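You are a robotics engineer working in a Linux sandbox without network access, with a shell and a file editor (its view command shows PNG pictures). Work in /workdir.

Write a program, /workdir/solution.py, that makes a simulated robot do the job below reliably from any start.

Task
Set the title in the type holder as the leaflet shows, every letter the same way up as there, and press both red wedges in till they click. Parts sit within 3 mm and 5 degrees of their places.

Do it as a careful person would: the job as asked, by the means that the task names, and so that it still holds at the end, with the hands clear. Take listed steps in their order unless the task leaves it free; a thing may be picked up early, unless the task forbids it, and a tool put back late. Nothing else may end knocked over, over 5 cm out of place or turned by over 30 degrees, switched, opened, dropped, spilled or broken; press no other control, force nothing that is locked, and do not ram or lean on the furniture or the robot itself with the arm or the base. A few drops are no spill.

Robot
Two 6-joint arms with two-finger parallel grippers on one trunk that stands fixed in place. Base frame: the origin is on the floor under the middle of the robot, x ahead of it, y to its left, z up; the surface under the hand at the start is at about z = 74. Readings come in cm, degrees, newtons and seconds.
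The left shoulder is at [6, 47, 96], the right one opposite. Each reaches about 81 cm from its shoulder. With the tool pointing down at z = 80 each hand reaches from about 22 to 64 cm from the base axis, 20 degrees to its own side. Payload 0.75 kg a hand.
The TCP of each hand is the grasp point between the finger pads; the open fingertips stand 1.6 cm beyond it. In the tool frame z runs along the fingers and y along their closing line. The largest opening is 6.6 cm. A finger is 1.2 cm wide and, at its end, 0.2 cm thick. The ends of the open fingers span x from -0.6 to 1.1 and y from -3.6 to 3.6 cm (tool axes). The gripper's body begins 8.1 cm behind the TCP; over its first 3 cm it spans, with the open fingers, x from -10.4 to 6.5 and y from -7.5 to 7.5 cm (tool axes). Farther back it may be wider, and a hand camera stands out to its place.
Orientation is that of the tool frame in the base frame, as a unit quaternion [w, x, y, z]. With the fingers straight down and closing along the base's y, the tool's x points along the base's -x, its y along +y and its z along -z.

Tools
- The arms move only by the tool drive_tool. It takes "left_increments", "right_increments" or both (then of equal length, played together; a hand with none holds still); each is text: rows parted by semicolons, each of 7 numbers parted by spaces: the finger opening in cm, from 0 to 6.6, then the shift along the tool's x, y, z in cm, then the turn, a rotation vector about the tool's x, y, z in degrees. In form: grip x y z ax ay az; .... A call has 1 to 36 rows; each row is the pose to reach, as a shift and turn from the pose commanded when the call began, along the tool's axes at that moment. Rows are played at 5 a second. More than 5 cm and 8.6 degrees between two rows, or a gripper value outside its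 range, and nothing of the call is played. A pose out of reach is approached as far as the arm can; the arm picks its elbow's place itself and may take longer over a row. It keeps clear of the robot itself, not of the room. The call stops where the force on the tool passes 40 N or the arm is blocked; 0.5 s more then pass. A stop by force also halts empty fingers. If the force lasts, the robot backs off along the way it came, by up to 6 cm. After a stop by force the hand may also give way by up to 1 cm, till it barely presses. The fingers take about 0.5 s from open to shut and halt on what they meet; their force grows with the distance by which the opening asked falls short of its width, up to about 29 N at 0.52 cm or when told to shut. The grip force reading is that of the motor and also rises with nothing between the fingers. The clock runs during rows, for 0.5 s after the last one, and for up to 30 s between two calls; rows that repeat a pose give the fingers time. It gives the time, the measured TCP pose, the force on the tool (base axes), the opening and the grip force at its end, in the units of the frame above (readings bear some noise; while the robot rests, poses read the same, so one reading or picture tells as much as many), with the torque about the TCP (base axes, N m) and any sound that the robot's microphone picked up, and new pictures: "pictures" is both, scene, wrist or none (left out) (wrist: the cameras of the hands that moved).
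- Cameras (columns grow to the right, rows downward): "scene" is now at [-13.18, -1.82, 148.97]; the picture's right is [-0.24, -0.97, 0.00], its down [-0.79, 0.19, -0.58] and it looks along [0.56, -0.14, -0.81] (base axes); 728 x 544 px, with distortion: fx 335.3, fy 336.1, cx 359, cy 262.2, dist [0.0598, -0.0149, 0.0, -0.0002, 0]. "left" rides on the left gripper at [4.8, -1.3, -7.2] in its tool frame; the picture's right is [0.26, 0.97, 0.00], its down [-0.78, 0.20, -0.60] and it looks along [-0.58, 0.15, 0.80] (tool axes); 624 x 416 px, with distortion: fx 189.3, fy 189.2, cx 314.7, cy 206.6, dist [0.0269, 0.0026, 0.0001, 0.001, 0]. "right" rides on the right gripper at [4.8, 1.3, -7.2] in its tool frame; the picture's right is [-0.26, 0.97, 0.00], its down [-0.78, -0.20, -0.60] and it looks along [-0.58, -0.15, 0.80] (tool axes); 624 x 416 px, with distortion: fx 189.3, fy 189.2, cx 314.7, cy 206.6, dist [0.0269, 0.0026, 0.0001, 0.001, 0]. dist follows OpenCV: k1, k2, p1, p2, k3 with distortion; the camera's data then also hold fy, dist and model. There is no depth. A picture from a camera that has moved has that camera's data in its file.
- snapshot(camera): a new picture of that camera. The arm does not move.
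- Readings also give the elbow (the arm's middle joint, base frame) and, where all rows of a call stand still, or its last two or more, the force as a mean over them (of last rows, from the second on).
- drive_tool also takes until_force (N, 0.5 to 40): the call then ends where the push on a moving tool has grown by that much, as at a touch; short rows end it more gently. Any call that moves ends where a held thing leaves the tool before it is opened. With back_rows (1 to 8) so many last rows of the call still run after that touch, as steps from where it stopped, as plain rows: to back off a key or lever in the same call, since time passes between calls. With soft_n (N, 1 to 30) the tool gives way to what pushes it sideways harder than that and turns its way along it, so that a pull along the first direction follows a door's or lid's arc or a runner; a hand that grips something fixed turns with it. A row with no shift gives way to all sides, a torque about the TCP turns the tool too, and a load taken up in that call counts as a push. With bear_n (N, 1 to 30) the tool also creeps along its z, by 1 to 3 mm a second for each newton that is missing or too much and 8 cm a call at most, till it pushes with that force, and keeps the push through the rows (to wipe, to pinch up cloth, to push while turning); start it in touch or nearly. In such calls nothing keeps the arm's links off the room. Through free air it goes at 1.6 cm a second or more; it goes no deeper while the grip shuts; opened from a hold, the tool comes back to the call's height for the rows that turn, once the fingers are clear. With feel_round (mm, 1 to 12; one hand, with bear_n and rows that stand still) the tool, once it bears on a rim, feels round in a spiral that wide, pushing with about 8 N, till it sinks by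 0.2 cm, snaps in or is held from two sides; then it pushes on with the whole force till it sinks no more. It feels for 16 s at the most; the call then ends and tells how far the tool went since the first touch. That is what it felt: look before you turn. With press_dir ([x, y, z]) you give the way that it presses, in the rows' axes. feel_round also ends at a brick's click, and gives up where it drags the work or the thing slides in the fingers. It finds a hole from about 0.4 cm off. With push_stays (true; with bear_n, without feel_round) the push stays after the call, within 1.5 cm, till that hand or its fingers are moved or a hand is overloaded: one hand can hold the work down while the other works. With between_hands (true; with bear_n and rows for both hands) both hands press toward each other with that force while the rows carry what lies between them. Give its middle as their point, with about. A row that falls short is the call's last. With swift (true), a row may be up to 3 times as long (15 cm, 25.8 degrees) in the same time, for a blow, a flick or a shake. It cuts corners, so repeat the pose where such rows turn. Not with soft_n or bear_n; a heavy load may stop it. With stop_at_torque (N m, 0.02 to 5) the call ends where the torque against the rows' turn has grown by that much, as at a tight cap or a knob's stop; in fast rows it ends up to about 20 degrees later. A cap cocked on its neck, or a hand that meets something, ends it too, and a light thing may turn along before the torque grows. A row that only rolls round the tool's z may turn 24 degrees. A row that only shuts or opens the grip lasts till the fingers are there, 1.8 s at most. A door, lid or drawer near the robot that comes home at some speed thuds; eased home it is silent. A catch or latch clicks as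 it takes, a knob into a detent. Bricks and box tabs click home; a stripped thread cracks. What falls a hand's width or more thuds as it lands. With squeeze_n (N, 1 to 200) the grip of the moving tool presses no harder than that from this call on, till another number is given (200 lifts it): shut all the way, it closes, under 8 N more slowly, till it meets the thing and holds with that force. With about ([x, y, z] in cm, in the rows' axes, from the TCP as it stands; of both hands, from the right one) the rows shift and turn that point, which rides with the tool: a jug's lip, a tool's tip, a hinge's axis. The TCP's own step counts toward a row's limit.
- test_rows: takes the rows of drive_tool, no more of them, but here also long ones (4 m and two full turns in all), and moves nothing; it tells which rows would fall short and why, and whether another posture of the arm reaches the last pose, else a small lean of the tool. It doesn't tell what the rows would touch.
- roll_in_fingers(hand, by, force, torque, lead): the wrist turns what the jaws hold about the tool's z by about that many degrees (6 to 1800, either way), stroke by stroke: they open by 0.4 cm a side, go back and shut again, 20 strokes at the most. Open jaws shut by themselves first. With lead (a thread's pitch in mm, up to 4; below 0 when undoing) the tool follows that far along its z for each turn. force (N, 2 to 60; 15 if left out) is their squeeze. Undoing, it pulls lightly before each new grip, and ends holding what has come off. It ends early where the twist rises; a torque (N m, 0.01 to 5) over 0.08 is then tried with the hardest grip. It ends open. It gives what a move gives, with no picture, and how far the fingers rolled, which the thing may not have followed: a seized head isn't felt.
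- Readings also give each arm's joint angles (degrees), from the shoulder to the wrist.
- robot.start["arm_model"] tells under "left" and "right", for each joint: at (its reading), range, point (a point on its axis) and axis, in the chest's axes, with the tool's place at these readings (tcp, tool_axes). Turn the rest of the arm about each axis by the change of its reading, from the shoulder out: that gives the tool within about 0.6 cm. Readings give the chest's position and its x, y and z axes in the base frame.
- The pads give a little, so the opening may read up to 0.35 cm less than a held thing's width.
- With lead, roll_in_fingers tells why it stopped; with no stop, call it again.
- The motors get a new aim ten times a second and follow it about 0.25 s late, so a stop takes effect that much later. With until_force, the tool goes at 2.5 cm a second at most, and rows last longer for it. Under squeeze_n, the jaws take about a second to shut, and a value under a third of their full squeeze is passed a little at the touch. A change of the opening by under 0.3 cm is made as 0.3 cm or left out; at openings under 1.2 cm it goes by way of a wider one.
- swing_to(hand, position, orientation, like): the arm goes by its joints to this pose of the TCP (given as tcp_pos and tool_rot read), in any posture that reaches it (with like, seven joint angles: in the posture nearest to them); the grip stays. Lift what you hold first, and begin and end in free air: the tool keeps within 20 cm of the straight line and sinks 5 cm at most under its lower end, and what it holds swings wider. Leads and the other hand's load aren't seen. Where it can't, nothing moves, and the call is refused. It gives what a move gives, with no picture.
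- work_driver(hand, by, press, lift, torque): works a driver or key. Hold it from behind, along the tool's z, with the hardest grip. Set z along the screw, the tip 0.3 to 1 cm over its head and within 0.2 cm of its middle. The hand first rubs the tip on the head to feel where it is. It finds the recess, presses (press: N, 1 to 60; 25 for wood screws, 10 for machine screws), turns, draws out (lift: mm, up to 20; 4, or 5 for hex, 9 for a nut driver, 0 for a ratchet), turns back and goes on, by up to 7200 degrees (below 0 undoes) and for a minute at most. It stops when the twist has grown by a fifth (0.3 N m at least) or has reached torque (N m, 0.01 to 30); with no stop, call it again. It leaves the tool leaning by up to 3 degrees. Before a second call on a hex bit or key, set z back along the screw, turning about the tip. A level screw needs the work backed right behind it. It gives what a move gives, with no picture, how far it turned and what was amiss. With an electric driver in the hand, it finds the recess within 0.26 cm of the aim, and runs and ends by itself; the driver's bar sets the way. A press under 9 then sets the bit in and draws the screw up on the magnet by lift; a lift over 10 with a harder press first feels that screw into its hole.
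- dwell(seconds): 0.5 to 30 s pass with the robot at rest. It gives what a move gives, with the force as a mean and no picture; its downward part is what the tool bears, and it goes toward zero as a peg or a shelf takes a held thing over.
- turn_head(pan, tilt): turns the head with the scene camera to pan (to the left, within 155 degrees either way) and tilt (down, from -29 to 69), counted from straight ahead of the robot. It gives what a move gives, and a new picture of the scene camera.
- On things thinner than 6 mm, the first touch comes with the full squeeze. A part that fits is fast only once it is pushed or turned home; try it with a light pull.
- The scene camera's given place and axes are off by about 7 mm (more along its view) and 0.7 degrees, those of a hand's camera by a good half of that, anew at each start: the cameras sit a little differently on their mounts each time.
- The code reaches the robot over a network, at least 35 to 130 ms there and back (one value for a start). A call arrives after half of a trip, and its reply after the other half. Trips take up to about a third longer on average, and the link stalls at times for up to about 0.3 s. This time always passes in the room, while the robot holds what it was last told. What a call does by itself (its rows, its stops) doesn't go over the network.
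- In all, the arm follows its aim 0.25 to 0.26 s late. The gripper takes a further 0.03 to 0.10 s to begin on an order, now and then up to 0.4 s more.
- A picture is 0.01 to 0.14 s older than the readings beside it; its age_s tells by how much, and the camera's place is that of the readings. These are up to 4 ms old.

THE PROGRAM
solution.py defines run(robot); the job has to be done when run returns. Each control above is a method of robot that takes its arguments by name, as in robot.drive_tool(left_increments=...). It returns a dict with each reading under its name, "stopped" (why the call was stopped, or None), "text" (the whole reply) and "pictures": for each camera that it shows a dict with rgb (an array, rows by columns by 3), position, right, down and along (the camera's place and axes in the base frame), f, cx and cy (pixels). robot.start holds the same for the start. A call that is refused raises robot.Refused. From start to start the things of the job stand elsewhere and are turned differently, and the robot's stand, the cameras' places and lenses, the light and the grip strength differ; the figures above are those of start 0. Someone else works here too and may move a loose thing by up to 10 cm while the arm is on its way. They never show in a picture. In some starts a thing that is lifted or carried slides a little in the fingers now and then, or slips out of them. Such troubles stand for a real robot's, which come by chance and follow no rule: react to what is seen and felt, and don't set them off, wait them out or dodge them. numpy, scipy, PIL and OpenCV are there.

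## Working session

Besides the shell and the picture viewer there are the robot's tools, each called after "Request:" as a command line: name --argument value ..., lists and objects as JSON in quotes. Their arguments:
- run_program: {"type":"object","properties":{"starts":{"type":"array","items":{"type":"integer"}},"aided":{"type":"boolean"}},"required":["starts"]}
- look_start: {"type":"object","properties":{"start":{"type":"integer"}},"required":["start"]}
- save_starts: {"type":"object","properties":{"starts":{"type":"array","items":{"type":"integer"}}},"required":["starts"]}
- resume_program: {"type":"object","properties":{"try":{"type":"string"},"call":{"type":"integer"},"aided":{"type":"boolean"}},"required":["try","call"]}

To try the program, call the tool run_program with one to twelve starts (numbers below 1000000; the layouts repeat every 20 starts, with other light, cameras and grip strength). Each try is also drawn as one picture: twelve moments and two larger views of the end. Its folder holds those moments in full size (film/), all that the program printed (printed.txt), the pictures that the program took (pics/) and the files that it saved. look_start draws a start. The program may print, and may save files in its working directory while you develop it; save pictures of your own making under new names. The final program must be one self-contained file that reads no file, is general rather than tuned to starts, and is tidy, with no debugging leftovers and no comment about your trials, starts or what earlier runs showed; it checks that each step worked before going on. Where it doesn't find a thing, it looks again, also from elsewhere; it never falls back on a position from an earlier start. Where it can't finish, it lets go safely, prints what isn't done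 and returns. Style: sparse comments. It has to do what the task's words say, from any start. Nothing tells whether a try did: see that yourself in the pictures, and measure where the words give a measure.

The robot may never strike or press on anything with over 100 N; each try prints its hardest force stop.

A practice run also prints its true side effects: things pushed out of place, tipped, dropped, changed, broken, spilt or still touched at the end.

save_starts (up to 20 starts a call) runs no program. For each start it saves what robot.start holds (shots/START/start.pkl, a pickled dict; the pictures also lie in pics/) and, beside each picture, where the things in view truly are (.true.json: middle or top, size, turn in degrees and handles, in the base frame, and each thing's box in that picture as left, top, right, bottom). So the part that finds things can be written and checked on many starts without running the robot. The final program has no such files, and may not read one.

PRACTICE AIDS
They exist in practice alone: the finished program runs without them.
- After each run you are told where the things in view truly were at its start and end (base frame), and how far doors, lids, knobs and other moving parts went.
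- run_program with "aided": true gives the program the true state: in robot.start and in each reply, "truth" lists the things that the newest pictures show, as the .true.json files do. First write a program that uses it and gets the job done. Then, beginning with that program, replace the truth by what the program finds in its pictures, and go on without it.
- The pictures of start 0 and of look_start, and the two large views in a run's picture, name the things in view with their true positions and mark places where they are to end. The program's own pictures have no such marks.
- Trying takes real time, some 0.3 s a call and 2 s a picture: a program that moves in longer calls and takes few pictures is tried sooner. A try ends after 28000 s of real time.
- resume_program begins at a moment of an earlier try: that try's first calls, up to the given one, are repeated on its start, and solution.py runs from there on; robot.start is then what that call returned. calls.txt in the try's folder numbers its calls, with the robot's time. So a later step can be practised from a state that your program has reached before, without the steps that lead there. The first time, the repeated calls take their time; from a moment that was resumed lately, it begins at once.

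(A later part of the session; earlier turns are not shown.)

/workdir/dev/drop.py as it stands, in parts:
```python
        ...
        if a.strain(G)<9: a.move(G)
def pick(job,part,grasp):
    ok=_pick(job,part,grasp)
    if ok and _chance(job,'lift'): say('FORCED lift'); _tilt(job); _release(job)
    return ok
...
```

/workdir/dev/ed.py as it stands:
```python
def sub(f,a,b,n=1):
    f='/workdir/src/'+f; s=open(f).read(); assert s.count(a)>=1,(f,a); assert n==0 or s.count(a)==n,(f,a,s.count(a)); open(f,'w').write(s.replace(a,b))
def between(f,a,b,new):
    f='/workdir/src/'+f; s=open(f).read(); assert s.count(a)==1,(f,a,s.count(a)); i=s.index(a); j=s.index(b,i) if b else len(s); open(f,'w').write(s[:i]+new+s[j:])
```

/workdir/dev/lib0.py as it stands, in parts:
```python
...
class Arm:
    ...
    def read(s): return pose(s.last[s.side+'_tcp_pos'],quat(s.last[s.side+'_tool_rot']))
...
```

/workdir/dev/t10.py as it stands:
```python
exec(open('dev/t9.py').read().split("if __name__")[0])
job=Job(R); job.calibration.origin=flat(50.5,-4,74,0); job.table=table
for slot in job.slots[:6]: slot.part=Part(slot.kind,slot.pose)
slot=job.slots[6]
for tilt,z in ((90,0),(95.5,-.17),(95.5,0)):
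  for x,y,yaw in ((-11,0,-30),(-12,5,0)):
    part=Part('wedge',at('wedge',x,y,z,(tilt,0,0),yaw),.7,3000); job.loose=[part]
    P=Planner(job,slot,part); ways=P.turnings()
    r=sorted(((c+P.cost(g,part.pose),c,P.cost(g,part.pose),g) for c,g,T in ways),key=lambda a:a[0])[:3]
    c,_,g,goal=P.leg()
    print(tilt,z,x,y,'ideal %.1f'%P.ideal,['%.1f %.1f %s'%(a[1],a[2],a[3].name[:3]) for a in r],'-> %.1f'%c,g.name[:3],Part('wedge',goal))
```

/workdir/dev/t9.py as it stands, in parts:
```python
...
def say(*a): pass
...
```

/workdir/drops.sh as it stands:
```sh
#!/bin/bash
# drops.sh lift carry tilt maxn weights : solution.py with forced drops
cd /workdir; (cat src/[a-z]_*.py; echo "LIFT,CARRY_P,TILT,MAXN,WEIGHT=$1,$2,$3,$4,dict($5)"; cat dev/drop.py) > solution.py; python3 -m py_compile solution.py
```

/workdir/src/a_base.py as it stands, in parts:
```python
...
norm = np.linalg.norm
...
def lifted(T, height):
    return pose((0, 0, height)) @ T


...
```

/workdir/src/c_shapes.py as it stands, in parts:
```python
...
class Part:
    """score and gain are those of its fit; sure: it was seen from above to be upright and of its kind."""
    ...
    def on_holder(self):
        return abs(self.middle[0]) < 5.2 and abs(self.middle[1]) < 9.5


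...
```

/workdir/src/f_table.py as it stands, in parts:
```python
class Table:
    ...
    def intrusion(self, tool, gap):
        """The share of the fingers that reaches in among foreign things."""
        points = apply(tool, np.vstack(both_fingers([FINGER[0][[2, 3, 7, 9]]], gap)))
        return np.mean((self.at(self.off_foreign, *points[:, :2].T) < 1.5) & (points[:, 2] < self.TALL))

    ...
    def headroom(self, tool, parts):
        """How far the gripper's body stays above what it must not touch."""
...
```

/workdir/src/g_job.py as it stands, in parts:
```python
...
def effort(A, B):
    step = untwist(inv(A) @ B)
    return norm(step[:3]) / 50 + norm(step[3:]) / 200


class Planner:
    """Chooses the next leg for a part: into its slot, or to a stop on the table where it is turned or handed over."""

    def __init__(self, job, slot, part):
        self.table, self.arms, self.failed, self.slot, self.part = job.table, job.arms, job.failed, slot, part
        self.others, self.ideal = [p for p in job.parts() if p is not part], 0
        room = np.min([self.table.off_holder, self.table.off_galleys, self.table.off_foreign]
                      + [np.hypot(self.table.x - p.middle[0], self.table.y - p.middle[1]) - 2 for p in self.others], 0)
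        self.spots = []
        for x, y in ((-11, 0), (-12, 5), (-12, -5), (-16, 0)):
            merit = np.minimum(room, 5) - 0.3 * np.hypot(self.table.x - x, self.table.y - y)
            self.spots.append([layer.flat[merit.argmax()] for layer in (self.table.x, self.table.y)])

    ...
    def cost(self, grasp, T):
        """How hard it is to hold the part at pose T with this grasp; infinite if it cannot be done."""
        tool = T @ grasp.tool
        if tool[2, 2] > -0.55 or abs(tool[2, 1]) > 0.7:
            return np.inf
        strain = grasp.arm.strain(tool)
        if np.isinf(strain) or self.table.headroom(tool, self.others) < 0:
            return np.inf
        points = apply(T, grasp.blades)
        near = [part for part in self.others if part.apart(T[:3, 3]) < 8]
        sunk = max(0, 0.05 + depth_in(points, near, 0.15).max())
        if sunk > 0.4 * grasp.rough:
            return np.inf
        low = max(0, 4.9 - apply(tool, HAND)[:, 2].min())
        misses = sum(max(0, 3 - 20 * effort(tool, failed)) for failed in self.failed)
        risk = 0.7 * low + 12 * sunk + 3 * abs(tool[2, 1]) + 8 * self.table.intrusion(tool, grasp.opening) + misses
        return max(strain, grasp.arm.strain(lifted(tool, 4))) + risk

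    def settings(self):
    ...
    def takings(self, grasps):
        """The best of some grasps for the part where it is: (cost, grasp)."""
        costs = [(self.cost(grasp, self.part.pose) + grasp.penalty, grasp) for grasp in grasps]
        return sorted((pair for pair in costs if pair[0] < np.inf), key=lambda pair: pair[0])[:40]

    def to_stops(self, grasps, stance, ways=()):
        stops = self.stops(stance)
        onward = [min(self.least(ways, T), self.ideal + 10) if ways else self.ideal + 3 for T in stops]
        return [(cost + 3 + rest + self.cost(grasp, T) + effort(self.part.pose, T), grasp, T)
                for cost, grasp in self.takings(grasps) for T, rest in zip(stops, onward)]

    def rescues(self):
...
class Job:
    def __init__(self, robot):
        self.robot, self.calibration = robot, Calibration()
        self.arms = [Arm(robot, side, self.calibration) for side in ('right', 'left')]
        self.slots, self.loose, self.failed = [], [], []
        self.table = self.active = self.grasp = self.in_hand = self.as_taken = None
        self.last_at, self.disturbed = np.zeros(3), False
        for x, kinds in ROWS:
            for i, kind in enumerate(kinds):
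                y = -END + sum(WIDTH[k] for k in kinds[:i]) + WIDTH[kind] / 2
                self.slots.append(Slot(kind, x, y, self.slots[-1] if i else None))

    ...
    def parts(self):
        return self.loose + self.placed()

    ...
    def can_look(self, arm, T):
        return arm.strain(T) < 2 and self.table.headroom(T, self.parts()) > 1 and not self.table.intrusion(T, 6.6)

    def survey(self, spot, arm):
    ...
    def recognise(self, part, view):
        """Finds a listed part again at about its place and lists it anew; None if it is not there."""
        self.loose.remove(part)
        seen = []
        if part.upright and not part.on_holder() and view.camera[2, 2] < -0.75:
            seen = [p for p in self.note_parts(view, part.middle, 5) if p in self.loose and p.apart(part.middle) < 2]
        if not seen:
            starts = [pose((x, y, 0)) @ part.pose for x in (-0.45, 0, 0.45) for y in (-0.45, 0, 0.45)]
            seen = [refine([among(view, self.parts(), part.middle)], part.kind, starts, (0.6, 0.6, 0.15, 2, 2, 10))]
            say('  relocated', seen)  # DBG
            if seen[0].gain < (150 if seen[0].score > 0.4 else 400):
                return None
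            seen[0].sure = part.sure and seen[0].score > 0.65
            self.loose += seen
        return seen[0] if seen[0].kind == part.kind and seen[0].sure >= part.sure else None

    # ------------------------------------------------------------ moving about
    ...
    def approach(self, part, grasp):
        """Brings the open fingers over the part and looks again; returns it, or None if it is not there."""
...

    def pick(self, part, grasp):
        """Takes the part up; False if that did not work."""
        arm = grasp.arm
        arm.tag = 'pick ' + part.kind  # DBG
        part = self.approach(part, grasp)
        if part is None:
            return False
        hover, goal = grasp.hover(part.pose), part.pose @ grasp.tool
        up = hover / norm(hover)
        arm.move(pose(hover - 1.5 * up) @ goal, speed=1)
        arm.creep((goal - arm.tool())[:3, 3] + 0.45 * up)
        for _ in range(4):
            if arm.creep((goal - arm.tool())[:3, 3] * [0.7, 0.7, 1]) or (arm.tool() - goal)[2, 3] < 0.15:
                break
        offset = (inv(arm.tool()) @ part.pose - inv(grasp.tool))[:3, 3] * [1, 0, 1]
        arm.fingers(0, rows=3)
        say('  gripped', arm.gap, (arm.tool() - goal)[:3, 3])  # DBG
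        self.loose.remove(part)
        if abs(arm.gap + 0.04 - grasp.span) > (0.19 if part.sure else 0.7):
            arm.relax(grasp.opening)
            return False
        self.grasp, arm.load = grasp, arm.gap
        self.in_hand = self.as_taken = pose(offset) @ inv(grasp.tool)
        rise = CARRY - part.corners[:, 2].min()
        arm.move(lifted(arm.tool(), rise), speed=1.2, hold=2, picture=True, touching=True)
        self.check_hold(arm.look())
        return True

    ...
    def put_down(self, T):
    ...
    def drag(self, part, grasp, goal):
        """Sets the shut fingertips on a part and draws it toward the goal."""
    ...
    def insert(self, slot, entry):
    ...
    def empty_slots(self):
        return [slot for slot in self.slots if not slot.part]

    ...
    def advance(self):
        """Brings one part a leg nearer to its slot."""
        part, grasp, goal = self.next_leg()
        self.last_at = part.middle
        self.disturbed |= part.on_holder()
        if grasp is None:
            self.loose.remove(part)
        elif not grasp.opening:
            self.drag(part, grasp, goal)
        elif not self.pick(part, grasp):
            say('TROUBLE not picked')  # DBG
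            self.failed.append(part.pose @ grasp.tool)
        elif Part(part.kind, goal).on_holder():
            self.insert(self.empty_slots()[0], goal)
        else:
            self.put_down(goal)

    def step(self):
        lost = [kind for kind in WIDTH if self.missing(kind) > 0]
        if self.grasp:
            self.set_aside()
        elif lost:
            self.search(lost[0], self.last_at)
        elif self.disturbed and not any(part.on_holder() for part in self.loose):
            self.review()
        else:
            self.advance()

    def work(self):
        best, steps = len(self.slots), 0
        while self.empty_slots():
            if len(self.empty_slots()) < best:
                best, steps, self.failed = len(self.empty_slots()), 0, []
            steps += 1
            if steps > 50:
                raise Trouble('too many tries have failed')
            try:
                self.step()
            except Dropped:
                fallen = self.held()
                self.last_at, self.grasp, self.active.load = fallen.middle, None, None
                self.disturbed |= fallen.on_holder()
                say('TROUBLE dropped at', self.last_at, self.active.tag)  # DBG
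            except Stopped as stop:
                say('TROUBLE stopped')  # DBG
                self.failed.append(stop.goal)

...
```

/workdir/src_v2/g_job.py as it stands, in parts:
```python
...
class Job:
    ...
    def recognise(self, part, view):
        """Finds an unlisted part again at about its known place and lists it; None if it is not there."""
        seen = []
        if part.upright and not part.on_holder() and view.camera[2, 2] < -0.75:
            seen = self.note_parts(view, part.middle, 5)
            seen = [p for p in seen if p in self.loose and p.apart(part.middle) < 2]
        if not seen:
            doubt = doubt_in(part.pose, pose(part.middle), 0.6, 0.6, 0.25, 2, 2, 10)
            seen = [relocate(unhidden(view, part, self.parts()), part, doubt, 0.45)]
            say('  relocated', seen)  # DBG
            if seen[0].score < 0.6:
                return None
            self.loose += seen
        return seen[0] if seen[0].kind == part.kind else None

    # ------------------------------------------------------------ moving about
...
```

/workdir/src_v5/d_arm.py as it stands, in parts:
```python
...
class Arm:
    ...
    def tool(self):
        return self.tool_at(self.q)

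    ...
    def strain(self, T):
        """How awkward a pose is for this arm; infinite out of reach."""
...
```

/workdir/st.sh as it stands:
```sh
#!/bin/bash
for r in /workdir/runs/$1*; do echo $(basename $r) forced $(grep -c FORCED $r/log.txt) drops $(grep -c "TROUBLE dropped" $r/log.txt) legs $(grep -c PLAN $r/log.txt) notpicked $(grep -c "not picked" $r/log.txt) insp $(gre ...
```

```bash
cd /workdir && cp -r src src_v6 && python3 - <<'EOF'
exec(open('/workdir/dev/ed.py').read())
f='g_job.py'
sub(f,'''    return norm(step[:3]) / 50 + norm(step[3:]) / 200

''','''    return norm(step[:3]) / 50 + norm(step[3:]) / 200


def nearness(T, poses):
    """The penalty for coming back to poses that have led nowhere."""
    return sum(max(0, 3 - 20 * effort(T, other)) for other in poses)

''')
sub(f,'''        self.table, self.arms, self.failed, self.slot, self.part = job.table, job.arms, job.failed, slot, part
''','''        self.table, self.arms, self.slot, self.part = job.table, job.arms, slot, part
        self.failed, self.visited = job.failed, job.visited + [part.pose]
''')
sub(f,'''        misses = sum(max(0, 3 - 20 * effort(tool, failed)) for failed in self.failed)
        risk = 0.7 * low + 12 * sunk + 3 * abs(tool[2, 1]) + 8 * self.table.intrusion(tool, grasp.opening) + misses
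        return max(strain, grasp.arm.strain(lifted(tool, 4))) + risk
''','''        risk = 0.7 * low + 12 * sunk + 3 * abs(tool[2, 1]) + 8 * self.table.intrusion(tool, grasp.opening)
        return max(strain, grasp.arm.strain(lifted(tool, 4))) + risk + nearness(tool, self.failed)
''')
sub(f,'''        return [(cost + 3 + rest + self.cost(grasp, T) + effort(self.part.pose, T), grasp, T)
                for cost, grasp in self.takings(grasps) for T, rest in zip(stops, onward)]
''','''        onward = [rest + effort(self.part.pose, T) + nearness(T, self.visited) for T, rest in zip(stops, onward)]
        return [(cost + 3 + rest + self.cost(grasp, T), grasp, T)
                for cost, grasp in self.takings(grasps) for T, rest in zip(stops, onward)]
''')
sub(f,'''        self.slots, self.loose, self.failed = [], [], []
''','''        self.slots, self.loose, self.failed, self.visited = [], [], [], []
''')
sub(f,'''        return arm.strain(T) < 2 and self.table.headroom(T, self.parts()) > 1 and not self.table.intrusion(T, 6.6)
''','''        return (arm.strain(T) + nearness(T, self.failed) < 2 and self.table.headroom(T, self.parts()) > 1
                and not self.table.intrusion(T, 6.6))
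''')
sub(f,'''        return seen[0] if seen[0].kind == part.kind and seen[0].sure >= part.sure else None
''','''        return seen[0] if seen[0].kind == part.kind else None
''')
sub(f,'''    def pick(self, part, grasp):
        """Takes the part up; False if that did not work."""
        arm = grasp.arm
        arm.tag = 'pick ' + part.kind  # DBG
        part = self.approach(part, grasp)
        if part is None:
''','''    def pick(self, part, grasp, for_slot):
        """Takes the part up; False if that did not work."""
        arm = grasp.arm
        arm.tag = 'pick ' + part.kind  # DBG
        part = self.approach(part, grasp)
        if part is None or (for_slot and not part.sure):
''')
between(f,'''        if grasp is None:
            self.loose.remove(part)
''','''    def step(self):''','''        if grasp is None:
            self.loose.remove(part)
            return
        for_slot = Part(part.kind, goal).on_holder()
        if not grasp.opening:
            self.drag(part, grasp, goal)
        elif not self.pick(part, grasp, for_slot):
            say('TROUBLE not picked')  # DBG
            self.failed.append(part.pose @ grasp.tool)
        elif for_slot:
            self.insert(self.empty_slots()[0], goal)
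        else:
            self.visited.append(part.pose)
            self.put_down(goal)

''')
sub(f,'''                best, steps, self.failed = len(self.empty_slots()), 0, []
''','''                best, steps, self.failed, self.visited = len(self.empty_slots()), 0, [], []
''')
EOF
sed -i 's/def pick(job,part,grasp):/def pick(job,part,grasp,f):/; s/_pick(job,part,grasp)/_pick(job,part,grasp,f)/' dev/drop.py
./build.sh && OMP_NUM_THREADS=1 python3 dev/t10.py | cut -c1-40,110-; OMP_NUM_THREADS=1 python3 dev/t9.py | cut -c1-200 | sed 's/, None, 1.3//; s/ q0.00\/0)//; s/ q0.70\/3000)//; s/  */ /g'
```

```text
90 0 -11 0 ideal 1.1 ["1.1 inf ('r', -90l', 90, 30) wedge(-11.0 -0.0 0.00 0 up[0. 1. 0.] q0.00/0)
90 0 -12 5 ideal 1.1 ["2.8 0.8 ('r', -90r', -90, 35) wedge(-11.0 0.0 0.00 -180 q0.00/0)
95.5 -0.17 -11 0 ideal 1.1 ["1.1 inf ('r7.1 ('l', 90, 30) wedge(-11.0 -0.0 0.00 0 up[0. 1. 0.] q0.00/0)
95.5 -0.17 -12 5 ideal 1.1 ["2.8 1.9 ('r6.0 ('r', -90, 35) wedge(-11.0 0.0 0.00 -180 q0.00/0)
95.5 0 -11 0 ideal 1.1 ["1.1 inf ('r', -('l', 90, 30) wedge(-11.0 -0.0 0.00 0 up[0. 1. 0.] q0.00/0)
95.5 0 -12 5 ideal 1.1 ["2.8 1.8 ('r', -('r', -90, 35) wedge(-11.0 0.0 0.00 -180 q0.00/0)
64 K(2.0 1.5 1.00 0 up[-0.53 0. 0.85] 8.2 <K ('r', 180, 24, array([0. , 0. , 1.36]), 1.3)> K(-11.0 0.0 0.00 0 up[-0.53 0. 0.85] 1.1s
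64b K(2.3 1.5 1.00 0 up[0.53 0. 0.85] 8.2 <K ('r', 180, 24, array([0. , 0. , 1.36]), 1.3)> K(-11.0 0.0 0.00 0 up[0.53 0. 0.85] 2.2s
64 tight K(2.0 0.5 1.00 0 up[-0.53 0. 0.85] 10.4 <K ('r', 180, 24, array([-0.95, 0. , 1.72]), 1.3)> K(-16.0 0.0 0.00 0 up[-0.53 0. 0.85] 1.1s
66 wedge(2.9 5.6 0.85 0 up[-0.85 0. 0.53] 11.2 <wedge ('l', 180, 30, array([-0.95, 0. , 2.32]), 1.3)> wedge(-11.0 0.0 0.00 0 up[-0.85 0. 0.53] 2.1s
66b wedge(1.6 5.6 0.85 0 up[0.85 0. 0.53] 9.7 <wedge ('l', 180, 35, array([0. , 0. , 2.32]), 1.3)> wedge(-11.0 -4.0 0.00 -30 up[0.85 0. 0.53] 1.1s
wedge in slot wedge(2.2 5.7 1.00 0 4.7 <wedge ('l', 90, 30)> wedge(-12.0 5.0 0.00 0 0.2s
spacer flat at end spacer(-2.2 -5.4 0.92 0 up[0. 1. 0.] 10.5 <spacer ('r', 0, 3, array([0. , 0.35, 1.27]), 1.3)> spacer(-11.0 -4.0 0.00 0 up[0. 1. 0.] 3.1s
spacer flat mid spacer(-2.2 -0.0 0.92 0 up[0. 1. 0.] 7.9 <spacer ('r', 180, 24)> spacer(-11.0 -0.0 0.00 0 up[0. 1. 0.] 0.5s
spacer flat last spacer(-2.2 4.8 0.92 0 up[0. 1. 0.] 11.5 <spacer ('l', 180, 15, array([0. , 0.35, 1.27]), 1.3)> spacer(-12.0 5.0 0.00 0 up[0. 1. 0.] 3.2s
spacer flat last2 spacer(-2.2 5.4 0.92 0 up[0. 1. 0.] 11.2 <spacer ('l', 180, 15, array([0. , 0.35, 1.27]), 1.3)> spacer(-12.0 5.0 0.00 0 up[0. 1. 0.] 3.2s
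E flat E(2.2 2.6 0.92 0 up[0. 1. 0.] 9.4 <E ('r', 0, 30, array([0. , 0.5 , 1.72]), 1.3)> E(-11.0 0.0 0.00 0 up[0. 1. 0.] 1.4s
E turned E(2.2 2.7 0.92 90 6.5 <E ('r', 180, 30)> E(-11.0 -0.0 0.00 30 0.2s
O far O(11.6 -3.5 0.00 134 up[-1. 0. 0.] 9.9 <O ('r', 90, 35)> O(-11.0 0.0 0.00 -180 up[-1. 0. 0.] 1.2s
O farther O(14.0 0.0 0.00 0 up[-1. 0. 0.] 30.6 <O ('r', 30, -48, array([-1.45, 0. , 1.15]), 0)> O(11.9 2.1 0.00 0 up[-1. 0. 0.] 0.6s
O corner O(6.2 -2.2 0.00 0 up[-1. 0. 0.] 11.4 <O ('r', 180, 24, array([-0.95, 0. , 1.01]), 1.3)> O(-11.0 -4.0 0.00 0 up[-1. 0. 0.] 2.2s
O front O(-6.0 0.0 0.00 0 up[-1. 0. 0.] 7.3 <O ('r', 180, 30)> O(-11.0 -4.0 0.00 -30 up[-1. 0. 0.] 0.5s
spacer on letters spacer(2.2 -0.0 3.22 0 up[0. 1. 0.] 3.0 <spacer ('r', -90, 42)> spacer(-11.0 0.0 0.00 -180 0.2s
```

```bash
cd /workdir && ./drops.sh 0.07 0.17 0.3 3 wedge=2.2,spacer=1.3; rm -f runs/01[0-8]_*/shots.pkl.bak; df -h /workdir | tail -1
```

```text
/dev/vda        252G   16G   67G  19% /
```

Request:
run_program --starts '[221,222,224,226,228,231,233,239]' --aided true

```text
start 221: the program ran to its end; ended at 2257 s after 808 calls; force stops 0; side effects: none; picture: runs/028_start221/film.png
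truly, at the start (base frame, cm): brass letter middle [44.7, -28.7, 76.0], turned -92.0 degrees; brass letter middle [36.2, 16.6, 76.0], turned -75.0 degrees; brass letter middle [55.6, -23.1, 76.0], turned -4.0 degrees; brass letter middle [42.7, 11.8, 76.0], turned -84.0 degrees; brass letter middle [32.2, 9.7, 76.0], turned -79.0 degrees; brass letter middle [50.2, -22.9, 76.0], turned -89.0 degrees; type spacer middle [37.4, 10.7, 75.7], turned -165.0 degrees; brass letter middle [44.9, -22.7, 76.0], turned -90.0 degrees; brass letter middle [41.5, 17.6, 76.0], turned -79.0 degrees; brass letter middle [55.4, -29.1, 76.0], turned -87.0 degrees; brass letter middle [50.0, -28.9, 76.0], turned 0.0 degrees; type spacer middle [31.0, 15.6, 75.7], turned -79.0 degrees; locking wedge middle [46.8, 18.7, 76.4], turned -83.0 degrees; locking wedge middle [60.7, -29.3, 76.4], turned -92.0 degrees; type galley middle [52.8, -26.0, 74.4], turned -92.0 degrees; type galley middle [39.5, 14.2, 74.4], turned -79.0 degrees
truly, at the end (base frame, cm): brass letter middle [52.7, -9.5, 76.1], turned -90.0 degrees; brass letter middle [48.3, -1.6, 76.1], turned -90.0 degrees; brass letter middle [52.7, -5.5, 76.1], turned -90.0 degrees; brass letter middle [52.7, -3.5, 76.1], turned -90.0 degrees; brass letter middle [52.7, -1.8, 76.1], turned -90.0 degrees; brass letter middle [52.7, -0.1, 76.1], turned -90.0 degrees; type spacer middle [48.3, -9.7, 75.8], turned -90.0 degrees; brass letter middle [48.3, -7.9, 76.1], turned -90.0 degrees; brass letter middle [48.3, -5.9, 76.1], turned -90.0 degrees; brass letter middle [48.3, -3.9, 76.1], turned -90.0 degrees; brass letter middle [52.7, -7.6, 76.1], turned -90.0 degrees; type spacer middle [48.3, 0.1, 75.8], turned 90.0 degrees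; locking wedge middle [52.7, 1.7, 76.6], turned -90.0 degrees; locking wedge middle [48.3, 1.6, 76.6], turned -91.0 degrees; type galley middle [39.5, 14.2, 74.4], turned -79.0 degrees; guide block middle [53.0, -40.2, 78.3], turned 0.0 degrees
The title is set and both wedges have clicked.

start 222: the program ran to its end; ended at 1540 s after 649 calls; force stops 2, the hardest at 44 N; side effects: none; picture: runs/028_start222/film.png
truly, at the start (base frame, cm): brass letter middle [40.2, -20.7, 76.0], turned -120.0 degrees; brass letter middle [53.9, 22.8, 76.0], turned -118.0 degrees; brass letter middle [52.5, -20.9, 76.0], turned -32.0 degrees; brass letter middle [55.3, 14.9, 76.0], turned -127.0 degrees; brass letter middle [46.2, 20.5, 76.0], turned -122.0 degrees; brass letter middle [47.9, -18.2, 76.0], turned -117.0 degrees; type spacer middle [50.7, 17.7, 75.7], turned 152.0 degrees; brass letter middle [43.3, -15.5, 76.0], turned -118.0 degrees; brass letter middle [58.5, 20.0, 76.0], turned -122.0 degrees; brass letter middle [49.5, -26.1, 76.0], turned -115.0 degrees; brass letter middle [44.8, -23.4, 76.0], turned -28.0 degrees; type spacer middle [49.4, 25.6, 75.7], turned -122.0 degrees; locking wedge middle [63.0, 17.2, 76.4], turned -126.0 degrees; locking wedge middle [54.0, -28.8, 76.4], turned -120.0 degrees; type galley middle [54.6, 18.9, 74.4], turned -122.0 degrees; type galley middle [48.7, -22.2, 74.4], turned -120.0 degrees
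truly, at the end (base frame, cm): brass letter middle [52.7, -9.5, 76.1], turned -90.0 degrees; brass letter middle [48.3, -1.6, 76.1], turned -90.0 degrees; brass letter middle [52.7, -5.5, 76.1], turned -90.0 degrees; brass letter middle [52.7, -3.5, 76.1], turned -90.0 degrees; brass letter middle [52.7, -1.7, 76.1], turned -89.0 degrees; brass letter middle [52.7, 0.0, 76.1], turned -89.0 degrees; type spacer middle [48.3, 0.1, 75.8], turned -90.0 degrees; brass letter middle [48.3, -7.9, 76.1], turned -90.0 degrees; brass letter middle [48.3, -5.9, 76.1], turned -90.0 degrees; brass letter middle [48.3, -3.9, 76.1], turned -90.0 degrees; brass letter middle [52.7, -7.6, 76.1], turned -90.0 degrees; type spacer middle [48.3, -9.7, 75.8], turned -90.0 degrees; locking wedge middle [52.7, 1.7, 76.6], turned -89.0 degrees; locking wedge middle [48.3, 1.6, 76.6], turned -90.0 degrees; guide block middle [53.0, -40.2, 78.3], turned 0.0 degrees; type galley middle [48.7, -22.1, 74.4], turned -120.0 degrees
The title is set and both wedges have clicked.

start 224: the program ran to its end; ended at 1660 s after 635 calls; force stops 0; side effects: none; picture: runs/028_start224/film.png
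truly, at the start (base frame, cm): brass letter middle [32.7, -21.0, 76.0], turned -118.0 degrees; brass letter middle [50.6, 18.2, 76.0], turned -78.0 degrees; brass letter middle [45.0, -20.7, 76.0], turned -30.0 degrees; brass letter middle [56.7, 13.0, 76.0], turned -87.0 degrees; brass letter middle [46.1, 11.6, 76.0], turned -82.0 degrees; brass letter middle [40.2, -18.2, 76.0], turned -115.0 degrees; type spacer middle [51.4, 12.3, 75.7], turned -168.0 degrees; brass letter middle [35.6, -15.7, 76.0], turned -116.0 degrees; brass letter middle [55.9, 18.9, 76.0], turned -82.0 degrees; brass letter middle [42.2, -26.0, 76.0], turned -113.0 degrees; brass letter middle [37.4, -23.5, 76.0], turned -26.0 degrees; type spacer middle [45.3, 17.5, 75.7], turned -82.0 degrees; locking wedge middle [61.2, 19.7, 76.4], turned -86.0 degrees; locking wedge middle [46.9, -28.5, 76.4], turned -118.0 degrees; type galley middle [53.7, 15.6, 74.4], turned -82.0 degrees; type galley middle [41.2, -22.1, 74.4], turned -118.0 degrees
truly, at the end (base frame, cm): brass letter middle [52.7, -9.5, 76.1], turned -90.0 degrees; brass letter middle [48.3, -1.6, 76.1], turned -90.0 degrees; brass letter middle [52.7, -5.5, 76.1], turned -90.0 degrees; brass letter middle [52.7, -3.5, 76.1], turned -90.0 degrees; brass letter middle [52.7, -1.8, 76.1], turned -90.0 degrees; brass letter middle [52.7, -0.1, 76.1], turned -90.0 degrees; type spacer middle [48.3, -9.7, 75.8], turned -90.0 degrees; brass letter middle [48.3, -3.9, 76.1], turned -90.0 degrees; brass letter middle [48.3, -5.9, 76.1], turned -90.0 degrees; brass letter middle [48.3, -7.9, 76.1], turned -90.0 degrees; brass letter middle [52.7, -7.6, 76.1], turned -90.0 degrees; type spacer middle [48.3, 0.3, 75.8], turned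 91.0 degrees; locking wedge middle [48.3, 1.7, 76.6], turned 90.0 degrees; locking wedge middle [52.7, 1.7, 76.6], turned -90.0 degrees; type galley middle [41.2, -22.1, 74.4], turned -118.0 degrees; guide block middle [53.0, -40.2, 78.3], turned 0.0 degrees
The title is set and both wedges have clicked.

start 226: the program ran to its end; ended at 1631 s after 642 calls; force stops 0; side effects: none; picture: runs/028_start226/film.png
truly, at the start (base frame, cm): brass letter middle [47.7, -27.2, 76.0], turned -74.0 degrees; brass letter middle [46.8, 15.8, 76.0], turned -93.0 degrees; brass letter middle [56.4, -18.5, 76.0], turned 14.0 degrees; brass letter middle [51.4, 9.2, 76.0], turned -102.0 degrees; brass letter middle [40.8, 10.5, 76.0], turned -97.0 degrees; brass letter middle [51.2, -20.0, 76.0], turned -71.0 degrees; type spacer middle [46.1, 9.8, 75.7], turned 177.0 degrees; brass letter middle [46.1, -21.4, 76.0], turned -72.0 degrees; brass letter middle [52.1, 15.1, 76.0], turned -97.0 degrees; brass letter middle [58.0, -24.3, 76.0], turned -69.0 degrees; brass letter middle [52.8, -25.8, 76.0], turned 18.0 degrees; type spacer middle [41.5, 16.4, 75.7], turned -97.0 degrees; locking wedge middle [57.4, 14.5, 76.4], turned -101.0 degrees; locking wedge middle [63.1, -22.9, 76.4], turned -74.0 degrees; type galley middle [54.6, -22.1, 74.4], turned -74.0 degrees; type galley middle [49.1, 12.5, 74.4], turned -97.0 degrees
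truly, at the end (base frame, cm): brass letter middle [52.7, -9.5, 76.1], turned -90.0 degrees; brass letter middle [48.3, -1.6, 76.1], turned -90.0 degrees; brass letter middle [52.7, -5.5, 76.1], turned -90.0 degrees; brass letter middle [52.7, -3.5, 76.1], turned -90.0 degrees; brass letter middle [52.7, -1.8, 76.1], turned -90.0 degrees; brass letter middle [52.7, -0.1, 76.1], turned -90.0 degrees; type spacer middle [48.3, -9.7, 75.8], turned -90.0 degrees; brass letter middle [48.3, -7.9, 76.1], turned -90.0 degrees; brass letter middle [48.3, -5.9, 76.1], turned -90.0 degrees; brass letter middle [48.3, -3.9, 76.1], turned -90.0 degrees; brass letter middle [52.7, -7.6, 76.1], turned -90.0 degrees; type spacer middle [48.3, 0.1, 75.9], turned -90.0 degrees; locking wedge middle [52.7, 1.7, 76.6], turned -90.0 degrees; locking wedge middle [48.3, 1.7, 76.6], turned 91.0 degrees; guide block middle [53.0, -40.2, 78.3], turned 0.0 degrees; type galley middle [49.1, 12.5, 74.4], turned -97.0 degrees
The title is set and both wedges have clicked.

start 228: the program ran to its end; ended at 1725 s after 707 calls; force stops 0; side effects: none; picture: runs/028_start228/film.png
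truly, at the start (base frame, cm): brass letter middle [36.6, -28.5, 76.0], turned -70.0 degrees; brass letter middle [47.6, 20.5, 76.0], turned -108.0 degrees; brass letter middle [44.6, -19.2, 76.0], turned 18.0 degrees; brass letter middle [50.4, 13.0, 76.0], turned -117.0 degrees; brass letter middle [40.5, 16.9, 76.0], turned -112.0 degrees; brass letter middle [39.5, -21.1, 76.0], turned -67.0 degrees; type spacer middle [45.4, 15.0, 75.7], turned 162.0 degrees; brass letter middle [34.5, -22.9, 76.0], turned -68.0 degrees; brass letter middle [52.6, 18.6, 76.0], turned -112.0 degrees; brass letter middle [46.7, -24.8, 76.0], turned -65.0 degrees; brass letter middle [41.6, -26.7, 76.0], turned 22.0 degrees; type spacer middle [42.7, 22.5, 75.7], turned -112.0 degrees; locking wedge middle [57.5, 16.6, 76.4], turned -116.0 degrees; locking wedge middle [51.6, -22.9, 76.4], turned -70.0 degrees; type galley middle [43.1, -22.9, 74.4], turned -70.0 degrees; guide block middle [53.0, -40.2, 78.3], turned 0.0 degrees
truly, at the end (base frame, cm): brass letter middle [52.7, -9.5, 76.1], turned -90.0 degrees; brass letter middle [48.3, -1.6, 76.1], turned -90.0 degrees; brass letter middle [52.7, -5.5, 76.1], turned -90.0 degrees; brass letter middle [52.7, -3.5, 76.1], turned -90.0 degrees; brass letter middle [48.3, -5.9, 76.1], turned -90.0 degrees; brass letter middle [52.7, -0.1, 76.1], turned -90.0 degrees; type spacer middle [48.3, 0.2, 75.8], turned 90.0 degrees; brass letter middle [48.3, -7.9, 76.1], turned -90.0 degrees; brass letter middle [52.7, -1.8, 76.1], turned -90.0 degrees; brass letter middle [48.3, -3.9, 76.1], turned -90.0 degrees; brass letter middle [52.7, -7.6, 76.1], turned -90.0 degrees; type spacer middle [48.3, -9.7, 75.8], turned -90.0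 degrees; locking wedge middle [48.3, 1.7, 76.6], turned -90.0 degrees; locking wedge middle [52.7, 1.7, 76.6], turned -90.0 degrees; type galley middle [43.1, -22.9, 74.4], turned -70.0 degrees; type galley middle [49.0, 16.8, 74.4], turned -112.0 degrees
The title is set and both wedges have clicked.

start 231: the program ran to its end; ended at 9985 s after 2172 calls; force stops 0; side effects: none; picture: runs/028_start231/film.png
truly, at the start (base frame, cm): brass letter middle [45.4, -26.2, 76.0], turned -95.0 degrees; brass letter middle [43.0, 19.7, 76.0], turned -72.0 degrees; brass letter middle [56.6, -21.1, 76.0], turned -7.0 degrees; brass letter middle [49.7, 15.2, 76.0], turned -81.0 degrees; brass letter middle [39.3, 12.5, 76.0], turned -76.0 degrees; brass letter middle [51.2, -20.7, 76.0], turned -92.0 degrees; type spacer middle [44.5, 13.9, 75.7], turned -162.0 degrees; brass letter middle [45.9, -20.2, 76.0], turned -93.0 degrees; brass letter middle [48.2, 21.0, 76.0], turned -76.0 degrees; brass letter middle [56.1, -27.1, 76.0], turned -90.0 degrees; brass letter middle [50.7, -26.6, 76.0], turned -3.0 degrees; type spacer middle [37.8, 18.3, 75.7], turned -76.0 degrees; locking wedge middle [53.3, 22.3, 76.4], turned -80.0 degrees; locking wedge middle [61.3, -27.6, 76.4], turned -95.0 degrees; type galley middle [46.3, 17.4, 74.4], turned -76.0 degrees; type galley middle [53.6, -23.9, 74.4], turned -95.0 degrees
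truly, at the end (base frame, cm): brass letter middle [52.7, -9.5, 76.1], turned -90.0 degrees; brass letter middle [52.7, -7.6, 76.1], turned -90.0 degrees; brass letter middle [52.7, -5.5, 76.1], turned -90.0 degrees; brass letter middle [52.7, -3.5, 76.1], turned -90.0 degrees; brass letter middle [48.3, -5.9, 76.1], turned -90.0 degrees; brass letter middle [52.7, -0.1, 76.1], turned -90.0 degrees; type spacer middle [48.3, -9.7, 75.8], turned -90.0 degrees; brass letter middle [48.3, -7.9, 76.1], turned -90.0 degrees; brass letter middle [52.7, -1.8, 76.1], turned -90.0 degrees; brass letter middle [48.3, -3.9, 76.1], turned -91.0 degrees; brass letter middle [40.4, -9.5, 75.1], turned 65.0 degrees; type spacer middle [48.6, 0.2, 76.2], turned -91.0 degrees; locking wedge middle [52.7, 1.7, 76.6], turned -90.0 degrees; locking wedge middle [61.3, -27.6, 76.4], turned -95.0 degrees; type galley middle [46.3, 17.4, 74.4], turned -76.0 degrees; guide block middle [53.0, -40.2, 78.3], turned 0.0 degrees
Stopped: too many tries have failed. Not set: spacer, wedge.

start 233: the program ran to its end; ended at 1968 s after 738 calls; force stops 0; side effects: none; picture: runs/028_start233/film.png
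truly, at the start (base frame, cm): brass letter middle [33.3, -21.4, 76.0], turned -100.0 degrees; brass letter middle [44.1, 17.0, 76.0], turned -88.0 degrees; brass letter middle [44.9, -17.3, 76.0], turned -12.0 degrees; brass letter middle [49.2, 10.8, 76.0], turned -97.0 degrees; brass letter middle [38.5, 11.2, 76.0], turned -92.0 degrees; brass letter middle [39.6, -16.4, 76.0], turned -97.0 degrees; type spacer middle [43.8, 11.0, 75.7], turned -178.0 degrees; brass letter middle [34.3, -15.5, 76.0], turned -98.0 degrees; brass letter middle [49.5, 16.7, 76.0], turned -92.0 degrees; brass letter middle [43.9, -23.2, 76.0], turned -95.0 degrees; brass letter middle [38.6, -22.3, 76.0], turned -8.0 degrees; type spacer middle [38.8, 17.2, 75.7], turned -92.0 degrees; locking wedge middle [54.8, 16.5, 76.4], turned -96.0 degrees; locking wedge middle [49.1, -24.1, 76.4], turned -100.0 degrees; type galley middle [46.7, 13.9, 74.4], turned -92.0 degrees; type galley middle [41.7, -19.8, 74.4], turned -100.0 degrees
truly, at the end (base frame, cm): brass letter middle [52.7, -9.5, 76.1], turned -90.0 degrees; brass letter middle [48.3, -1.6, 76.1], turned -90.0 degrees; brass letter middle [52.7, -5.5, 76.1], turned -90.0 degrees; brass letter middle [52.7, -3.5, 76.1], turned -90.0 degrees; brass letter middle [48.3, -5.9, 76.1], turned -90.0 degrees; brass letter middle [52.7, -0.1, 76.1], turned -89.0 degrees; type spacer middle [48.3, -9.7, 75.8], turned -90.0 degrees; brass letter middle [48.3, -3.9, 76.1], turned -90.0 degrees; brass letter middle [52.7, -1.8, 76.1], turned -90.0 degrees; brass letter middle [48.3, -7.9, 76.1], turned -90.0 degrees; brass letter middle [52.7, -7.6, 76.1], turned -90.0 degrees; type spacer middle [48.3, 0.2, 75.8], turned -88.0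 degrees; locking wedge middle [52.7, 1.7, 76.6], turned -90.0 degrees; locking wedge middle [48.3, 1.7, 76.6], turned -90.0 degrees; type galley middle [41.7, -19.8, 74.4], turned -100.0 degrees; type galley middle [46.7, 13.9, 74.4], turned -92.0 degrees
The title is set and both wedges have clicked.

start 239: the program ran to its end; ended at 1891 s after 738 calls; force stops 0; side effects: none; picture: runs/028_start239/film.png
truly, at the start (base frame, cm): brass letter middle [40.4, -26.8, 76.0], turned -78.0 degrees; brass letter middle [52.8, 20.0, 76.0], turned -92.0 degrees; brass letter middle [49.5, -18.6, 76.0], turned 10.0 degrees; brass letter middle [57.5, 13.5, 76.0], turned -101.0 degrees; brass letter middle [46.9, 14.7, 76.0], turned -96.0 degrees; brass letter middle [44.2, -19.8, 76.0], turned -75.0 degrees; type spacer middle [52.2, 14.1, 75.7], turned 178.0 degrees; brass letter middle [39.1, -20.9, 76.0], turned -76.0 degrees; brass letter middle [58.2, 19.4, 76.0], turned -96.0 degrees; brass letter middle [50.8, -24.5, 76.0], turned -73.0 degrees; brass letter middle [45.5, -25.7, 76.0], turned 14.0 degrees; type spacer middle [47.6, 20.6, 75.7], turned -96.0 degrees; locking wedge middle [63.5, 18.9, 76.4], turned -100.0 degrees; locking wedge middle [56.0, -23.4, 76.4], turned -78.0 degrees; type galley middle [47.5, -22.1, 74.4], turned -78.0 degrees; guide block middle [53.0, -40.2, 78.3], turned 0.0 degrees
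truly, at the end (base frame, cm): brass letter middle [52.7, -9.5, 76.1], turned -90.0 degrees; brass letter middle [48.3, -1.6, 76.1], turned -90.0 degrees; brass letter middle [52.7, -5.5, 76.1], turned -90.0 degrees; brass letter middle [52.7, -3.5, 76.1], turned -90.0 degrees; brass letter middle [52.7, -1.8, 76.1], turned -90.0 degrees; brass letter middle [52.7, -0.1, 76.1], turned -90.0 degrees; type spacer middle [48.3, 0.1, 75.8], turned 90.0 degrees; brass letter middle [48.3, -7.9, 76.1], turned -90.0 degrees; brass letter middle [48.3, -5.9, 76.1], turned -90.0 degrees; brass letter middle [48.3, -3.9, 76.1], turned -90.0 degrees; brass letter middle [52.7, -7.6, 76.1], turned -90.0 degrees; type spacer middle [48.3, -9.7, 75.8], turned -90.0 degrees; locking wedge middle [52.7, 1.7, 76.6], turned -91.0 degrees; locking wedge middle [48.3, 1.7, 76.6], turned -90.0 degrees; type galley middle [47.5, -22.1, 74.4], turned -78.0 degrees; guide block middle [53.0, -40.2, 78.3], turned 0.0 degrees
The title is set and both wedges have clicked.
```

```bash
cd /workdir; ./st.sh 028 | cut -c10-; cat > lv.sh <<'EOF'
#!/bin/bash
# lv.sh run : compact log
grep -nvE "^   (mv|creep)|holder \[|^  seen|^  held|^  press" /workdir/runs/$1/log.txt | sed 's/, None, 1.3//; s/ q0.00\/0)//; s/wedge/w/g; s/spacer/sp/g; s/  */ /g; s/ \[[-0-9. ]*\]$//' | cut -c1-${2:-130}
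EOF
chmod +x lv.sh; ./lv.sh 028_start231 | awk '/SET M\(-2.2 0/{f=1} f' | grep -E "PLAN|SET|TROUBLE|INSPECT|FORCED|!!" | head -48
```

```text
221 forced 8 drops 10 legs 46 notpicked 6 insp 14 none 0 rough 2 drags 0 unconf 0 stops 0
222 forced 7 drops 7 legs 32 notpicked 0 insp 7 none 0 rough 0 drags 0 unconf 0 stops 0
224 forced 9 drops 9 legs 33 notpicked 1 insp 10 none 0 rough 0 drags 0 unconf 1 stops 0
226 forced 8 drops 8 legs 35 notpicked 1 insp 9 none 0 rough 2 drags 0 unconf 0 stops 0
228 forced 7 drops 7 legs 41 notpicked 9 insp 6 none 0 rough 0 drags 0 unconf 0 stops 0
231 forced 11 drops 12 legs 36 notpicked 1 insp 160 none 149 rough 2 drags 0 unconf 0 stops 47
233 forced 6 drops 7 legs 41 notpicked 4 insp 13 none 0 rough 1 drags 0 unconf 0 stops 0
239 forced 7 drops 7 legs 38 notpicked 0 insp 13 none 0 rough 3 drags 1 unconf 0 stops 0
786: SET M(-2.2 0.0 0.93 -0 q0.72/1867)
787:PLAN 7.5 O(-9.8 -0.2 -0.03 169 up[ 1. -0.02 0.01] q0.70/2738) <O ('l', -90, 30)> O(-11.0 -0.0 0.00 -120 up[1. 0. 0.]
813: INSPECT O [-10.74 0.25] O(-10.9 0.1 0.05 60 up[-1. -0.01 0.01] q0.56/3646)
814:PLAN 4.1 O(-10.9 0.1 -0.03 60 up[-1. -0.01 0.01] q0.56/3646) <O ('l', 0, 35)> O(-11.0 0.0 0.00 0
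833:PLAN 2.7 O(-10.9 0.0 0.11 2 q0.28/2422!) <O ('r', -90, 30)> O(-2.2 2.8 0.92 0
861: SET O(-2.1 2.4 0.91 0 q0.89/2748)
862:PLAN 1.6 sp(-12.7 22.4 0.79 14 q0.89/1556!) <sp ('l', 90, 24)> sp(-2.2 4.6 0.92 0
873:FORCED carry 0.86
875:TROUBLE dropped at [-2.72 5.69 6.36] insert sp
886: INSPECT sp [-2.72 5.69] sp(-1.9 4.1 0.88 0 up[-1. -0.03 0.02] q0.42/4694)
887:PLAN 10.7 sp(-1.9 4.1 0.88 0 up[-1. -0.03 0.02] q0.42/4694) <sp ('r', 0, 30, array([-0.47, 0. , 0.95]), 1.3)> sp(-11.0 0.0 0.0
898:FORCED carry 0.83
901:TROUBLE dropped at [-9.76 0.22 6.84] put sp
912: INSPECT sp [-9.76 0.22] None 0.071519576
928: !! 1787.3 [] None ["left hand out of reach, approached as far as the arm can: row 16 (row 16: the arm would meet the robot's 
930: !! 1789.1 [] None ["left hand out of reach, approached as far as the arm can: row 6 (row 6: the arm would meet the robot's bo
932:TROUBLE stopped
943: INSPECT sp [-9.76 0.22] None
952: INSPECT sp [-15.61 0. ] None
955: !! 1895.2 [] None ["left hand out of reach, approached as far as the arm can: row 15 (row 15: the arm would meet the robot's 
957: !! 1896.8 [] None ["left hand out of reach, approached as far as the arm can: row 5 (row 5: the arm would meet the robot's bo
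959:TROUBLE stopped
970: INSPECT sp [-9.76 0.22] None
977: !! 1965.8 [] None ["left hand out of reach, approached as far as the arm can: row 15 (row 15: the arm would meet the robot's 
979: !! 1967.4 [] None ["left hand out of reach, approached as far as the arm can: row 5 (row 5: the arm would meet the robot's bo
981:TROUBLE stopped
992: INSPECT sp [-9.76 0.22] None
1000: INSPECT sp [-12.33 -7.34] None 0.061921757
1014: !! 2085.9 [] None ["left hand out of reach, approached as far as the arm can: row 15 (row 15: the arm would meet the robot's
1016: !! 2087.5 [] None ["left hand out of reach, approached as far as the arm can: row 5 (row 5: the arm would meet the robot's b
1018:TROUBLE stopped
1029: INSPECT sp [-9.76 0.22] None
1036: !! 2160.8 [] None ["left hand out of reach, approached as far as the arm can: row 17 (row 17: the arm would meet the robot's
1038: !! 2162.2 [] None ["left hand out of reach, approached as far as the arm can: row 4 (row 4: the arm would meet the robot's b
1040:TROUBLE stopped
1051: INSPECT sp [-9.76 0.22] None
1060: INSPECT sp [-15.59 0.19] None 0.020083284
1063: !! 2264.5 [] None ["left hand out of reach, approached as far as the arm can: row 1 (row 1: the arm would meet the robot's b
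1065: !! 2268.6 [] None ["left hand out of reach, approached as far as the arm can: row 17 (row 17: the arm would meet the robot's
1067:TROUBLE stopped
1068: !! 2269.4 [] None ["left hand out of reach, approached as far as the arm can: row 1 (row 1: the arm would meet the robot's b
1076: INSPECT sp [-11.11 -0.03] None
1081: INSPECT sp [-14.36 -0.53] None
1088: !! 2377.1 [] None ["left hand out of reach, approached as far as the arm can: row 9 (row 9: the arm would meet the robot's b
1090: !! 2380.3 [] None ["left hand out of reach, approached as far as the arm can: row 12 (row 12: the arm would meet the robot's
1092:TROUBLE stopped
1103: INSPECT sp [-9.76 0.22] None
1110: INSPECT sp [-14.84 -1. ] None
```

```bash
cd /workdir && grep -B5 -A2 "passed its limit" runs/028_start222/log.txt | cut -c1-150
```

```text
  press [-2.18  5.53  1.16] [ 2.4  2.1 29.8]
  press [-2.2   5.53  1.16] [ 0.1  0.7 30. ]
  press [-2.21  5.52  1.16] [ 0.7  2.3 32.2]
  press [-2.21  5.52  1.16] [ 0.2  1.3 33.7]
  press [-2.22  5.51  1.15] [ 0.1  0.6 36.6]
   !! 1480.1 [] stopped in row 3 (right hand): the force on the tool passed its limit at 41 N (the readings are from after the stop); the commanded po
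   mv r t1483 [-2.16  4.53  8.36] err [0.24 0.28 1.57] 1.6 F [0.3, -0.4, -2.1] g 2.08
   mv r t1485 [-2.19  4.57  6.74] err [0.48 0.33 2.04] 2.1 F [-4.6, -4.0, 0.8] g 2.08
--
  press [-2.23  5.56  1.05] [ 3.5  2.6 25.3]
  press [-2.21  5.57  1.02] [ 4.1  3.6 25.5]
  press [-2.22  5.56  1.01] [ 9.4  7.5 33.6]
  press [-2.23  5.56  1.01] [ 3.1  3.2 33.1]
  press [-2.23  5.55  1.01] [ 6.9  7.8 35. ]
   !! 1510.1 [] stopped in row 3 (right hand): the force on the tool passed its limit at 44 N (the readings are from after the stop); the commanded po
   mv r t1513 [-2.16  4.5   7.96] err [0.09 0.26 1.19] 1.2 F [-0.6, -0.2, -2.5] g 2.08
   mv r t1515 [-1.99  4.56  6.82] err [0.2  0.21 1.13] 1.0 F [-5.6, -4.3, 0.7] g 2.08
```

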